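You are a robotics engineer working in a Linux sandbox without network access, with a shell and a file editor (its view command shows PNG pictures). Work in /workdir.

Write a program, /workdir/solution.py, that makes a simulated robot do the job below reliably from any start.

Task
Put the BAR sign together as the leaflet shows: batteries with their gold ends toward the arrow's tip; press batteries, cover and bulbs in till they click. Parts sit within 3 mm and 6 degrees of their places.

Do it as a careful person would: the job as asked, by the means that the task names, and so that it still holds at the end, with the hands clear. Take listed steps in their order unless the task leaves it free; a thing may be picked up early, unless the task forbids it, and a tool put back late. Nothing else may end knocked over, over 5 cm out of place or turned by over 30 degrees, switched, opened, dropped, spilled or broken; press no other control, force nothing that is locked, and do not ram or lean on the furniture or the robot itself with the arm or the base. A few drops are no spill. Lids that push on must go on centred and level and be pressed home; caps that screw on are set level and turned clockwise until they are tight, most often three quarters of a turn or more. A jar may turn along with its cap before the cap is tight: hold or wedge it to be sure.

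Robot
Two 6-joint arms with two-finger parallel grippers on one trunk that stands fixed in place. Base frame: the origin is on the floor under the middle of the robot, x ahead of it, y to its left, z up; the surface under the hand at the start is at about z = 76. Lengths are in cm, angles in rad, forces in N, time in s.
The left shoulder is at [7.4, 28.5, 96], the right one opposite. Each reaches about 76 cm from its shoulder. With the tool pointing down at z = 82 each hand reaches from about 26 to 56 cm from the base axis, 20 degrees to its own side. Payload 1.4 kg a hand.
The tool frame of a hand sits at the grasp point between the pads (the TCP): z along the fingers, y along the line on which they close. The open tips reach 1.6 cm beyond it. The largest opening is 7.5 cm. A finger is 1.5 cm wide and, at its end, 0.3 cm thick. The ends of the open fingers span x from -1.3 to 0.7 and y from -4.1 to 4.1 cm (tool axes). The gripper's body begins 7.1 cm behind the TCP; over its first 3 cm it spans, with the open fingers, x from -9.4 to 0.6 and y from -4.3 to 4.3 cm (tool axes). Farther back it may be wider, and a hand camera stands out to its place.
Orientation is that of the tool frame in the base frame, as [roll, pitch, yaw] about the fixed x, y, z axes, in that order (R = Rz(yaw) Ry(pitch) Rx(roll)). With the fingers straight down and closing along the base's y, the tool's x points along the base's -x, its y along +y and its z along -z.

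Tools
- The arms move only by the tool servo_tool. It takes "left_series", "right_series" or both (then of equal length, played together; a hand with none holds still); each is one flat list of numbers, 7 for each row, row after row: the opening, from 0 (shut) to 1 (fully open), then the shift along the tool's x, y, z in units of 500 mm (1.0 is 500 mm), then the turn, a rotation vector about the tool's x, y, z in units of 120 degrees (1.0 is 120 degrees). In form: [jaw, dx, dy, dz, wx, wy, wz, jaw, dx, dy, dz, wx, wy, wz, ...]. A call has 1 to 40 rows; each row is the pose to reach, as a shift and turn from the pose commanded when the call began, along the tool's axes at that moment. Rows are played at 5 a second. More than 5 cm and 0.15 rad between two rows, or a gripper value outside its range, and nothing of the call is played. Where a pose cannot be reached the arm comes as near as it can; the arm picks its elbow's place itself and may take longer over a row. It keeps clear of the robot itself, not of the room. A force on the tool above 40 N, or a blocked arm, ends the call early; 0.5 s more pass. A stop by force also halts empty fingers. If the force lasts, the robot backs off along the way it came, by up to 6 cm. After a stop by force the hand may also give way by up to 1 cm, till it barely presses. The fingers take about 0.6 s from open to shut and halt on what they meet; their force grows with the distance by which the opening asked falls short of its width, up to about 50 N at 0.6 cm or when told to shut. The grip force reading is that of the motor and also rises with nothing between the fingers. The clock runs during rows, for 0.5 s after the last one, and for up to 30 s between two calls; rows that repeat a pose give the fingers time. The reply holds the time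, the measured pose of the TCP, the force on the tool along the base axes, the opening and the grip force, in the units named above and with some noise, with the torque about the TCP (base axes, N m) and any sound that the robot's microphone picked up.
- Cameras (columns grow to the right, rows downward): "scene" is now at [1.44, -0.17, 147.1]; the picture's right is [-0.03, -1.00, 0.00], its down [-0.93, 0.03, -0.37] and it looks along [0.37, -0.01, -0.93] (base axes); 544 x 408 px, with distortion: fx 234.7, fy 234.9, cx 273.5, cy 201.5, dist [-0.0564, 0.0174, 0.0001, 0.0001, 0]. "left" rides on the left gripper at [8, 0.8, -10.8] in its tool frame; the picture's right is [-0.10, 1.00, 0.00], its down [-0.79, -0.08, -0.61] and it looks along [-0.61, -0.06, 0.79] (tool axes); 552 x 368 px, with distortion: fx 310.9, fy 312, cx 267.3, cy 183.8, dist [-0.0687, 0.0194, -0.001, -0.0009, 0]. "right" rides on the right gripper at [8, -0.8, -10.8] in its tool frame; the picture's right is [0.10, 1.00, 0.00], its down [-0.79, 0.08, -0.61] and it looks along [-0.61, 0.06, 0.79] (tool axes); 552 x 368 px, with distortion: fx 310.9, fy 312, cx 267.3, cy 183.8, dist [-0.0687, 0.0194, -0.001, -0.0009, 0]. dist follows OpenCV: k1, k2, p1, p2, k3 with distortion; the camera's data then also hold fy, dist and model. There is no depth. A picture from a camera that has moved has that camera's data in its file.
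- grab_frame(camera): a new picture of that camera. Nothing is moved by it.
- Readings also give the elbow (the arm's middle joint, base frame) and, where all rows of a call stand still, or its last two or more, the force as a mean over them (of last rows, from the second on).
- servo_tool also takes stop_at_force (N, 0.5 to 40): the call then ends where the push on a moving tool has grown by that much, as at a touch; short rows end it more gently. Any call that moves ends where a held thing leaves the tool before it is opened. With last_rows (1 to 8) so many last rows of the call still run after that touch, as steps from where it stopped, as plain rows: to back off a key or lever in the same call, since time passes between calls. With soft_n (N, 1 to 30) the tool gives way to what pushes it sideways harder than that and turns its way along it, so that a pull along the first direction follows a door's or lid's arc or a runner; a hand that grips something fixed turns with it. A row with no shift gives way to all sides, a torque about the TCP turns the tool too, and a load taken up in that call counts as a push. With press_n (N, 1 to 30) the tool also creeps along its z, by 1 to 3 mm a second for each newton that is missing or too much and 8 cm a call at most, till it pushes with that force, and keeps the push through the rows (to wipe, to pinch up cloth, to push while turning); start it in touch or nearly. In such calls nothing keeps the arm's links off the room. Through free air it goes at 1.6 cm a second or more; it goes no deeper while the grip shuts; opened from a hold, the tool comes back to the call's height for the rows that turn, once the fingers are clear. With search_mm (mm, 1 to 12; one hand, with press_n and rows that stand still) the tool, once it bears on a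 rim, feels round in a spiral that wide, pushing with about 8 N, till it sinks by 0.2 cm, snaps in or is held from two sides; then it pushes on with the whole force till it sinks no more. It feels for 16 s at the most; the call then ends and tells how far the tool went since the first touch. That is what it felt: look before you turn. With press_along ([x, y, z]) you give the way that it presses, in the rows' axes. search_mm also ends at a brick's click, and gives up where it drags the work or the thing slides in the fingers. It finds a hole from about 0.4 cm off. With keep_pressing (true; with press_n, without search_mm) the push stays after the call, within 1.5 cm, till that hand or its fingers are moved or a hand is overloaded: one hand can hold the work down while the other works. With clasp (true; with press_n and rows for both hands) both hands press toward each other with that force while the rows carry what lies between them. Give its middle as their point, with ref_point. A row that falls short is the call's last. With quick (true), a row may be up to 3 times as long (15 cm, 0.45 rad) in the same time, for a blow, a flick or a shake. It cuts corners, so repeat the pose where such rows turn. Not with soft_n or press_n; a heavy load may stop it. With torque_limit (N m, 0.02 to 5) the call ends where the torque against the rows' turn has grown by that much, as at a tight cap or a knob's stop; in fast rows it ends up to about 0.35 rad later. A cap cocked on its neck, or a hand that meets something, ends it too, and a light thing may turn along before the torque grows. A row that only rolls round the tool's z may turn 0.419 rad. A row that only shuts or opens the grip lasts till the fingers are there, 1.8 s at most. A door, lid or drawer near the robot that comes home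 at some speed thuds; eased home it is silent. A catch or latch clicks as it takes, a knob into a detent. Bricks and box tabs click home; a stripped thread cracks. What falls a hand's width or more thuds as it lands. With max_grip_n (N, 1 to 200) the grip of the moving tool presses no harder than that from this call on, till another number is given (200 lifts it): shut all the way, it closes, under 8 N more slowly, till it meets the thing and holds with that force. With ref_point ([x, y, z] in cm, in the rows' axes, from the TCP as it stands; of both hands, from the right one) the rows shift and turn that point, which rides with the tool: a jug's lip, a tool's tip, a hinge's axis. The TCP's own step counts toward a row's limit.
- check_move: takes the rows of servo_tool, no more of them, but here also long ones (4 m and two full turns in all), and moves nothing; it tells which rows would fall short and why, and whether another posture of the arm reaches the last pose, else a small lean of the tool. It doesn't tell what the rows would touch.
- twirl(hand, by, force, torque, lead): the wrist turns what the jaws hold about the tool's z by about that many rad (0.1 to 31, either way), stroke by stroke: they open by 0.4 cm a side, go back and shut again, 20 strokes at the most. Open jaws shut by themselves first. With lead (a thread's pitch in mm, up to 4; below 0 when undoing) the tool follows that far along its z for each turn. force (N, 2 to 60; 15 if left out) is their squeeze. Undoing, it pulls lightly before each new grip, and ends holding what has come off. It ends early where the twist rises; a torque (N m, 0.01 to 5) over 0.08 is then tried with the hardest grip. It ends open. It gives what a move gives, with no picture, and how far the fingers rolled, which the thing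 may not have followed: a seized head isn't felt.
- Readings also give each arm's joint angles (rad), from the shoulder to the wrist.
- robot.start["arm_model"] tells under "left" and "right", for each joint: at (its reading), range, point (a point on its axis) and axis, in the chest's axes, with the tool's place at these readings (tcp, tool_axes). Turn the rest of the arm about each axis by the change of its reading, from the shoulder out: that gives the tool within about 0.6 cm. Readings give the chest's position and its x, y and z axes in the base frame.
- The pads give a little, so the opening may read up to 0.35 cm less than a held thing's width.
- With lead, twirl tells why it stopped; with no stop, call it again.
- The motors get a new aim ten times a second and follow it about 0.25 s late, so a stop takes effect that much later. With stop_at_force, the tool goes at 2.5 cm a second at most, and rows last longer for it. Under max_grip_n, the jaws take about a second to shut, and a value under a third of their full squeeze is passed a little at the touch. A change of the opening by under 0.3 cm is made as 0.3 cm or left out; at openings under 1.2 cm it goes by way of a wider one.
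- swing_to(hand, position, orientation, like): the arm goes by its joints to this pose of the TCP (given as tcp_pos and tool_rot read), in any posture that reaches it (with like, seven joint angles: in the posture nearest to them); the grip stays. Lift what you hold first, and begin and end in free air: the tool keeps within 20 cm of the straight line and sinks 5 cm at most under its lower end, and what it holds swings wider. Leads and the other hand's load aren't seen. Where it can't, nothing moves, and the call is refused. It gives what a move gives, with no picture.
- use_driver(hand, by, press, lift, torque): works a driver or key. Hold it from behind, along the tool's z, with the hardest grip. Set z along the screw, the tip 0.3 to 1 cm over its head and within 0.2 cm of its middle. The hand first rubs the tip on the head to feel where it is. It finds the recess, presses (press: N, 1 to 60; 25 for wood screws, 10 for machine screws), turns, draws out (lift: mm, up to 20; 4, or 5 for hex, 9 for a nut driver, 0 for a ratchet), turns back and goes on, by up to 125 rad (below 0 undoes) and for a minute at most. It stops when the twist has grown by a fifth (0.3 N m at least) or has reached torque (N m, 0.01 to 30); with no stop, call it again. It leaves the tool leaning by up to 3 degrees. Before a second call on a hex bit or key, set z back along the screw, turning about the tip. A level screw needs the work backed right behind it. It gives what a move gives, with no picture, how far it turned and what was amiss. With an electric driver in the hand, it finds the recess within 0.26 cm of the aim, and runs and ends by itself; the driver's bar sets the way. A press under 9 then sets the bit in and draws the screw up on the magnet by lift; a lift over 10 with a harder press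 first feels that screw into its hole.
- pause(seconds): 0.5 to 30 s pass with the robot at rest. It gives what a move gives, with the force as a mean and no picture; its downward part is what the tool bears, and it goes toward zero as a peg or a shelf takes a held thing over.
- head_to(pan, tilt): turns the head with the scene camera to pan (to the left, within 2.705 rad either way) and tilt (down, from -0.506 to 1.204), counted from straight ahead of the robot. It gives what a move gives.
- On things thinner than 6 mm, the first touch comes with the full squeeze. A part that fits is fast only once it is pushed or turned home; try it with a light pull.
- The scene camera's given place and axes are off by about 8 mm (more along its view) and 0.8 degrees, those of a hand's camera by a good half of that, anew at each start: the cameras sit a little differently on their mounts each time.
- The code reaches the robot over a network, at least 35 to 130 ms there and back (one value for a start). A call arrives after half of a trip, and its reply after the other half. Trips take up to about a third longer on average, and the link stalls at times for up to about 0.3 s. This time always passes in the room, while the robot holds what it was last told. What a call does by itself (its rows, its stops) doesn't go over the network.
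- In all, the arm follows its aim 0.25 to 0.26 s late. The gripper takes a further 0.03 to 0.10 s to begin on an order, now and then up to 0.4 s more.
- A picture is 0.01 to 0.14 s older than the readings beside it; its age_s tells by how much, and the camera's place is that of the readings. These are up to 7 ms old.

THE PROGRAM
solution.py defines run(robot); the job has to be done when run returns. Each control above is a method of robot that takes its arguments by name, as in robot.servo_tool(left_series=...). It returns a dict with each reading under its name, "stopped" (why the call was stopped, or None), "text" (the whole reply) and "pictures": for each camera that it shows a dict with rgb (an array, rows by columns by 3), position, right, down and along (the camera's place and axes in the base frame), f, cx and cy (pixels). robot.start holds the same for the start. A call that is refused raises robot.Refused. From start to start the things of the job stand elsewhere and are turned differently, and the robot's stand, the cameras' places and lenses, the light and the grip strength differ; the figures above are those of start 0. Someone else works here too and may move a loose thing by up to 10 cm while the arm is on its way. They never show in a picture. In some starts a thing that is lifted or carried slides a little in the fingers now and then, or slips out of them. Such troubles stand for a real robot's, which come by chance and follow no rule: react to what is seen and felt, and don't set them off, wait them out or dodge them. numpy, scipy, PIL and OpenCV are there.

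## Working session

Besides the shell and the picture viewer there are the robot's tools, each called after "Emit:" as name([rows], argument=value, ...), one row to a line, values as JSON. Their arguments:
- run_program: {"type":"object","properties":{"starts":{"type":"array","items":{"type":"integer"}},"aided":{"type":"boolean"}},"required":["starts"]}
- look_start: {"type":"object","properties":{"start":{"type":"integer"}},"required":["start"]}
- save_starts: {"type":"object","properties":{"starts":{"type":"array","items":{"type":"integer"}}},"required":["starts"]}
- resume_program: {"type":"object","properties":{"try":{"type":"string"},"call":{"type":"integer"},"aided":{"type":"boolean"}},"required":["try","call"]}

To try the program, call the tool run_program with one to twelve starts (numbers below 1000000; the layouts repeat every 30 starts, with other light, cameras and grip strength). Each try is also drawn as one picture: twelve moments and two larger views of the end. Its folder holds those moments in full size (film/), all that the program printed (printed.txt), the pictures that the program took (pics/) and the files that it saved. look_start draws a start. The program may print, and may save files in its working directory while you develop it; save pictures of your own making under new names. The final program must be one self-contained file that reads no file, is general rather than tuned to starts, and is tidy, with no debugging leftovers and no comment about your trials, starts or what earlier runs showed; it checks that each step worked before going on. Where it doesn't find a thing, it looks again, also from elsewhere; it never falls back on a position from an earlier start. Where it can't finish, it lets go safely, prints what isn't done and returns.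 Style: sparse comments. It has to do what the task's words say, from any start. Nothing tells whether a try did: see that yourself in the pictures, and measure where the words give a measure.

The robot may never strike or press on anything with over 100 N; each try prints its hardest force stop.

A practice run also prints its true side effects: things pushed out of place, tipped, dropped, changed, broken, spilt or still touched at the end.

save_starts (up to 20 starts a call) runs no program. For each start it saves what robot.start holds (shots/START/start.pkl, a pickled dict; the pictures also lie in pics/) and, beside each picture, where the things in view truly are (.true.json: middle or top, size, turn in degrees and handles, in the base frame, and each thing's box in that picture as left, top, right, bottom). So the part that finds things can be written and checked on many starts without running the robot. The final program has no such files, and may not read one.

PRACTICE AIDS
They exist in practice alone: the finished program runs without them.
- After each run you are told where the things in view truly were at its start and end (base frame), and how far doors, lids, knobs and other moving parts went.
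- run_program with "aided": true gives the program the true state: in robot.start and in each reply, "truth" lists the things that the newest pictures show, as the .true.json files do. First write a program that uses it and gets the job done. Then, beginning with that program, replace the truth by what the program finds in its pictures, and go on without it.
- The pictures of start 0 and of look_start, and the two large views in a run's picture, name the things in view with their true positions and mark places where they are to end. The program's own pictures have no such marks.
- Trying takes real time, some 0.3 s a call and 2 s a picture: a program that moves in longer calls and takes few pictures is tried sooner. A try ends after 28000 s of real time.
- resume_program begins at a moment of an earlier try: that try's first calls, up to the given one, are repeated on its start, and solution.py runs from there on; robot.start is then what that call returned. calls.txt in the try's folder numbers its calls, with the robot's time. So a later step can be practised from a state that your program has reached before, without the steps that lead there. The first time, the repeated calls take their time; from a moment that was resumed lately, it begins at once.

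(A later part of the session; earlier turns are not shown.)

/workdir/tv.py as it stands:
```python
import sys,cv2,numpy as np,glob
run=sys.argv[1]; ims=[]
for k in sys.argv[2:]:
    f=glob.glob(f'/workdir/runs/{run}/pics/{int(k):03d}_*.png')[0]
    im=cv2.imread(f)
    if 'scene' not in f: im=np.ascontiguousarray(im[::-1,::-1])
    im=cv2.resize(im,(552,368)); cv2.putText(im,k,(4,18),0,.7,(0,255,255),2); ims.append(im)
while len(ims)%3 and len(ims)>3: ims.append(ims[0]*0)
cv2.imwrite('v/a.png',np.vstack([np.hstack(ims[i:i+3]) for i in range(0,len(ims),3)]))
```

```bash
cd /workdir && grep -n "finger met something" -B22 -A6 solution.py | head -120; cat plist.py | head -30
```

```text
1633-        """Hovers over the part until the hand is in line with it; changes the hold if the planned one turns out poor."""
1634-        for _ in range(4):
1635-            aimed, moved = tool, self.hover(part, arm, tool, min(hold[1] + part.room, FULL))
1636-            swerves = [norm(between(moved, part.pose @ twin @ hold[0])[:3]) for twin in part.twins]
1637-            (cost,), (tool,) = self.grasps(arm, part, [hold], self.boxes(part), swerves)
1638-            if cost > 12:
1639-                ways = [way for way in self.pickups(part) if way[1] is arm]
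1640-                if not ways:
1641-                    return None, None
1642-                _, _, hold, tool = min(ways, key=lambda way: way[0] + 3 * norm(between(moved, way[3]) * (6, 6, 6, 1, 1, 1)))
1643-            if norm(between(aimed, tool) * (6, 6, 6, 1, 1, 1)) < 1:
1644-                break
1645-        return hold, tool
1646-
1647-    def descend(self, arm, tool, up=Z):
1648-        """Goes down to a tool pose. A leaning hand that rubs on something eases back a little."""
1649-        self.shunned += (tool,)
1650-        arm.straight(*(shifted(tool, height * up) for height in (2.8, 0.5, 0.25, 0)), step=0.8)
1651-        high = arm.tool[2, 3] - tool[2, 3]
1652-        if high > 0.15:
1653-            arm.straight(shifted(tool, -min(high, 0.4) * Z - 0.5 * (high > 0.45) * tool[:3, 2] * (1, 1, 0)))
1654-        if arm.tool[2, 3] > tool[2, 3] + 0.45:
1655:            raise Trouble('a finger met something')
1656-
1657-    def take(self, part, arm, hold, tool):
1658-        """Picks the part up; False if, seen from close by, it offers no grip."""
1659-        hold, tool = self.approach(part, arm, hold, tool)
1660-        if hold is None:
1661-            return False
import json,glob,sys,numpy as np
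run,a,b=sys.argv[1],int(sys.argv[2]),int(sys.argv[3])
for f in sorted(glob.glob(f'/workdir/runs/{run}/pics/*.json')):
    name=f.split('/')[-1][:-5]
    if 'true' in name: continue
    n=int(name.split('_')[0])
    if a<=n<=b:
        d=json.load(open(f)); p=np.array(d['position'])+13.4*np.array(d['along'])
        print(f"{n}{name.split('_')[1][0]}"+('' if 'scene' in name else '(%.0f,%.0f,%.0f)'%tuple(p)),end=' ')
print()
```

```bash
cd /workdir && python3 plist.py 079_start178 0 400; wc -l runs/079_start178/calls.txt; head -5 runs/079_start178/calls.txt; cat replay.py | head -50; ls shots | tr '\n' ' '
```

```text
0l(27,3,100) 0r(21,-51,99) 0s 1l(27,3,99) 2r(21,-51,99) 6s 9l(49,16,91) 11l(52,24,87) 14l(51,6,88) 16l(52,28,86) 19l(43,19,87) 21l(43,0,88) 26r(48,1,92) 28r(45,6,89) 30r(51,-2,86) 33r(42,-2,88) 35r(45,-25,94) 38r(52,-33,93) 42l(37,32,87) 44l(38,18,87) 47l(39,33,82) 53s 55l(37,32,87) 58l(38,17,87) 60l(39,32,82) 67s 69l(37,32,87) 72l(38,17,86) 74l(38,33,82) 79l(38,32,82) 83l(57,28,85) 85l(57,28,83) 88l(57,28,82) 97l(35,11,80) 104l(35,11,83) 107s 109l(32,12,87) 111l(38,17,87) 114l(33,11,82) 118l(33,11,82) 122l(57,29,85) 124l(57,28,83) 127l(58,29,82) 134l(58,29,86) 136l(40,17,81) 141l(39,17,82) 143l(34,9,80) 150l(34,9,82) 152l(34,10,82) 157l(34,9,82) 159l(55,29,85) 161l(55,29,83) 164l(54,28,82) 172l(54,28,86) 175s 177r(66,-41,87) 179r(56,-35,88) 182r(68,-40,84) 186r(68,-40,84) 188r(34,9,81) 195r(34,9,84) 199l(35,10,82) 203l(34,10,82) 205l(56,28,85) 207l(56,29,84) 209l(56,29,83) 211l(56,28,84) 215l(56,28,83) 220l(56,28,85) 222l(56,29,83) 225l(56,28,82) 233l(56,28,86) 236r(55,-21,88) 238r(57,-36,83) 243r(57,-36,83) 245r(34,3,81) 251r(34,4,83) 255l(34,1,83) 259l(34,2,83) 261l(56,21,86) 263l(56,21,83) 267l(56,21,82) 272l(56,21,86) 275r(62,-19,88) 278r(66,-18,84) 283r(66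,-18,83) 285r(34,6,81) 291r(35,5,85) 295l(34,7,82) 300l(34,6,82) 302l(55,15,85) 304l(56,15,83) 307l(56,15,82) 313l(55,15,86) 316r(56,-21,84) 320r(56,-21,84) 322r(34,-1,81) 329r(34,-1,84) 332l(34,-3,83) 336l(34,-2,83) 340l(56,10,86) 342l(56,10,83) 345l(56,10,82) 350l(55,10,87) 353r(42,-34,91) 355r(43,-34,85) 359r(44,-34,85) 362r(34,-13,82) 368r(34,-13,84) 371l(34,-14,84) 376l(34,-14,84) 379l(60,15,87) 381l(61,15,85) 384l(61,15,83) 391l(61,15,87) 394r(42,-40,91) 396r(43,-39,85) 
597 runs/079_start178/calls.txt
1 0.6 s grab_frame
2 1.4 s grab_frame
3 3.5 s head_to
4 8.3 s servo_tool
5 8.4 s grab_frame
# python3 replay.py RUN START : feeds a plain run's recorded pictures through Dev (servo replies are synthesized)
import sys,json,os
exec(open(os.environ.get('LIB','/workdir/lib.py')).read()); exec(open('/workdir/dev.py').read())
from PIL import Image
run,start=sys.argv[1],sys.argv[2]
files=[f for f in sorted(glob.glob(f'/workdir/runs/{run}/pics/*.json')) if not os.path.basename(f).startswith('000') and 'true' not in f]
S0=pickle.load(open(f'/workdir/shots/{start}/start.pkl','rb'))
class Done(Exception): pass
def loadpic(f):
    d=json.load(open(f)); d['rgb']=np.asarray(Image.open(f[:-5]+'.png').convert('RGB')); return d
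class Fake:
    class Refused(Exception): pass
    def __init__(s): s.start=S0; s.i=0; s.t=0; s.job=None; s.cmd={}; s.width={'left':7.5,'right':7.5}; s.span=2.5; s.snap=False
    def reply(s,side,T):
        arm=s.job.arms[side=='right']
        q=arm.inverse(T[None],None,False)[0][0]
        return {side+'_tcp_pos':T[:3,3].tolist(),side+'_tool_rot':Rotation.from_matrix(T[:3,:3]).as_euler('xyz').tolist(),side+'_joint angles':np.insert(q,2,0).tolist(),
                side+'_width':s.width[side],side+'_contact_force':[0,0,0],'stopped':None,'text':'','t':s.t,'heard':'snap' if s.snap else None}
    def head_to(s,**k): return {'stopped':None}
    def swing_to(s,hand,position,orientation,like): return s.reply(hand,pose(position,Rotation.from_euler('xyz',orientation).as_matrix()))
    def servo_tool(s,**k):
        side=list(k)[0].split('_')[0]; row=np.array(k[side+'_series'][-7:]); arm=s.job.arms[side=='right']
        T=arm.command@motion(np.r_[row[4:]*120*DEG,row[1:4]*50])
        s.width[side]=row[0]*7.5 if row[0]>0 else s.span
        q=arm.inverse(T[None],arm.q,False)[0]-TRAIL*arm.way
        return s.reply(side,arm.chain(q)[0][0])
    def grab_frame(s,camera):
        if s.i>=len(files): raise Done
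        f=files[s.i]; s.i+=1; n=int(os.path.basename(f)[:3])
        if camera not in f: print('MISMATCH',camera,f); raise Done
        d=loadpic(f); SPY.n=n
        if camera!='scene':
            arm=s.job.arms[camera=='right']; T=Picture(d).place@inv(MOUNT[camera])
            off=between(arm.read,T)
            if norm(off[3:])>0.45 or norm(off[:3])>0.04: print('   pic',n,'differs',off[3:],np.round(off[:3]/DEG,1))
            arm.note(s.reply(camera,T))
        return {'pictures':{camera:d},'stopped':None}
class Re(Dev):
    def press(s): s.say('  pressed (assumed)'); return True
    def take(s,part,arm,hold,tool):
        FAKE.span=hold[1]-0.05; return super().take(part,arm,hold,tool)
    def spot(s,part,pic,within):
        if super().spot(part,pic,within): return True
        if sys._getframe(1).f_code.co_name=='set_down': return super().spot(part,pic,9)
        return False
    def descend(s,arm,tool,*a):
        try: return super().descend(arm,tool,*a)
        except Trouble as t: print('descend',t)
FAKE=Fake(); SPY=Spy(FAKE); T0=time.time()
job=Re(SPY); FAKE.job=job; JOB[:]=[job]
0 1 10 101 104 105 11 12 124 125 13 133 134 14 140 146 148 15 151 16 166 168 17 18 19 2 24 25 26 28 3 4 5 59 6 7 8 9 
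```

View /workdir/runs/079_start178/film.png

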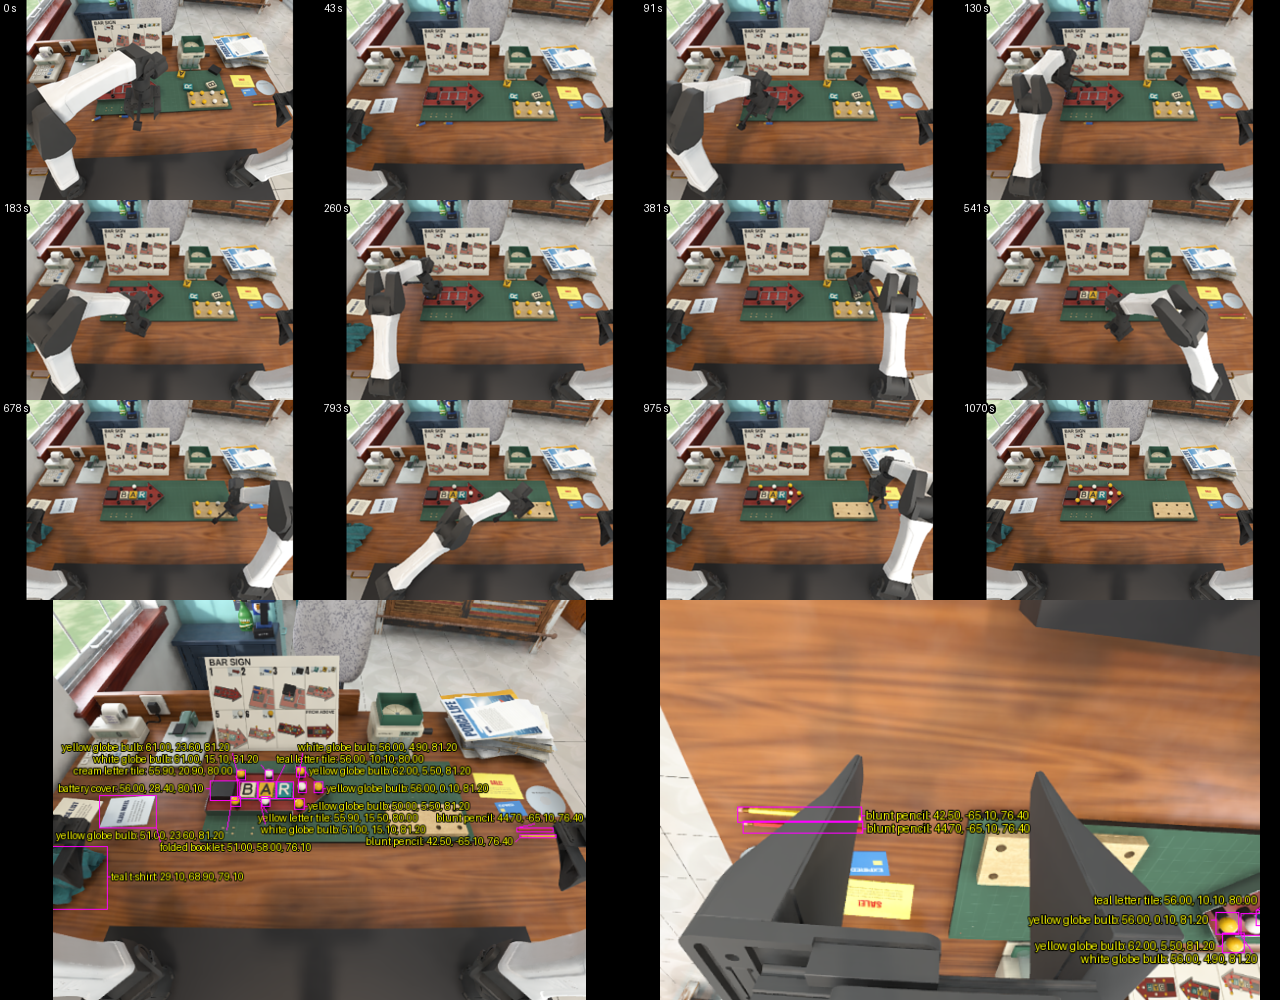

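```bash
cd /workdir && python3 tv.py 079_start178 42 47 60 74 79 97; sed -n 45,80p runs/079_start178/calls.txt | tr '\n' ';'
```

```text
45 91.2 s servo_tool;46 91.4 s grab_frame;47 95.1 s servo_tool;48 95.2 s grab_frame;49 97.8 s servo_tool;50 98.8 s servo_tool;51 100.3 s servo_tool;52 104.5 s servo_tool;53 104.7 s grab_frame;54 108.3 s servo_tool;55 108.4 s grab_frame;56 111.4 s servo_tool;57 111.5 s grab_frame;58 115.3 s servo_tool;59 115.4 s grab_frame;60 118.0 s servo_tool;61 119.6 s servo_tool;62 120.9 s servo_tool;63 121.0 s grab_frame;64 129.8 s servo_tool;65 131.5 s servo_tool;66 131.7 s grab_frame;67 133.0 s servo_tool;68 133.1 s grab_frame;69 134.6 s servo_tool;70 136.0 s servo_tool;71 136.2 s grab_frame;72 137.7 s servo_tool;73 138.8 s servo_tool;74 139.8 s servo_tool;75 141.1 s servo_tool;76 150.0 s servo_tool;77 152.9 s servo_tool;78 153.0 s grab_frame;79 156.1 s servo_tool;80 157.3 s servo_tool;
```

View /workdir/v/a.png

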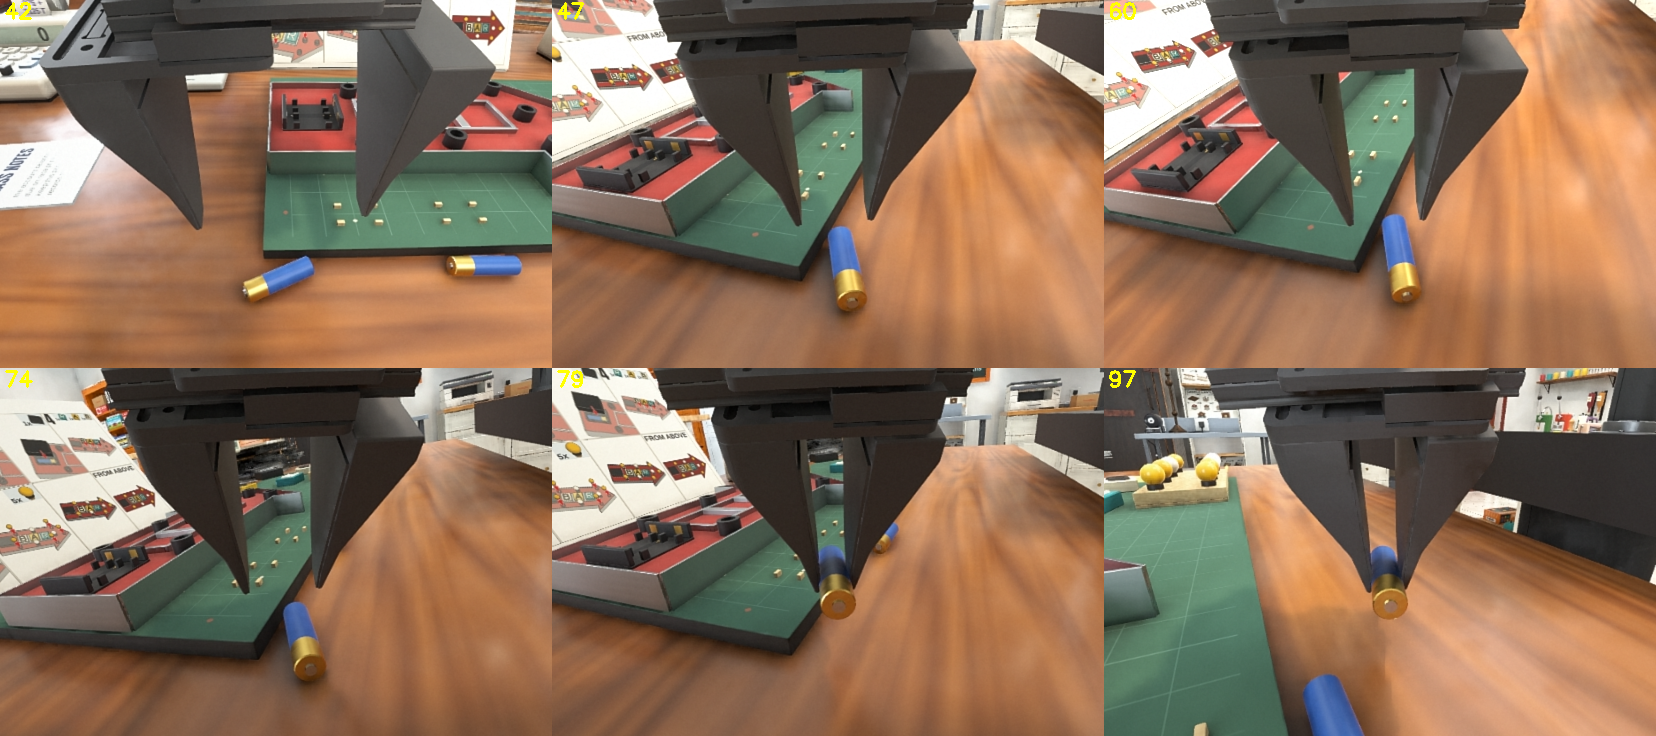

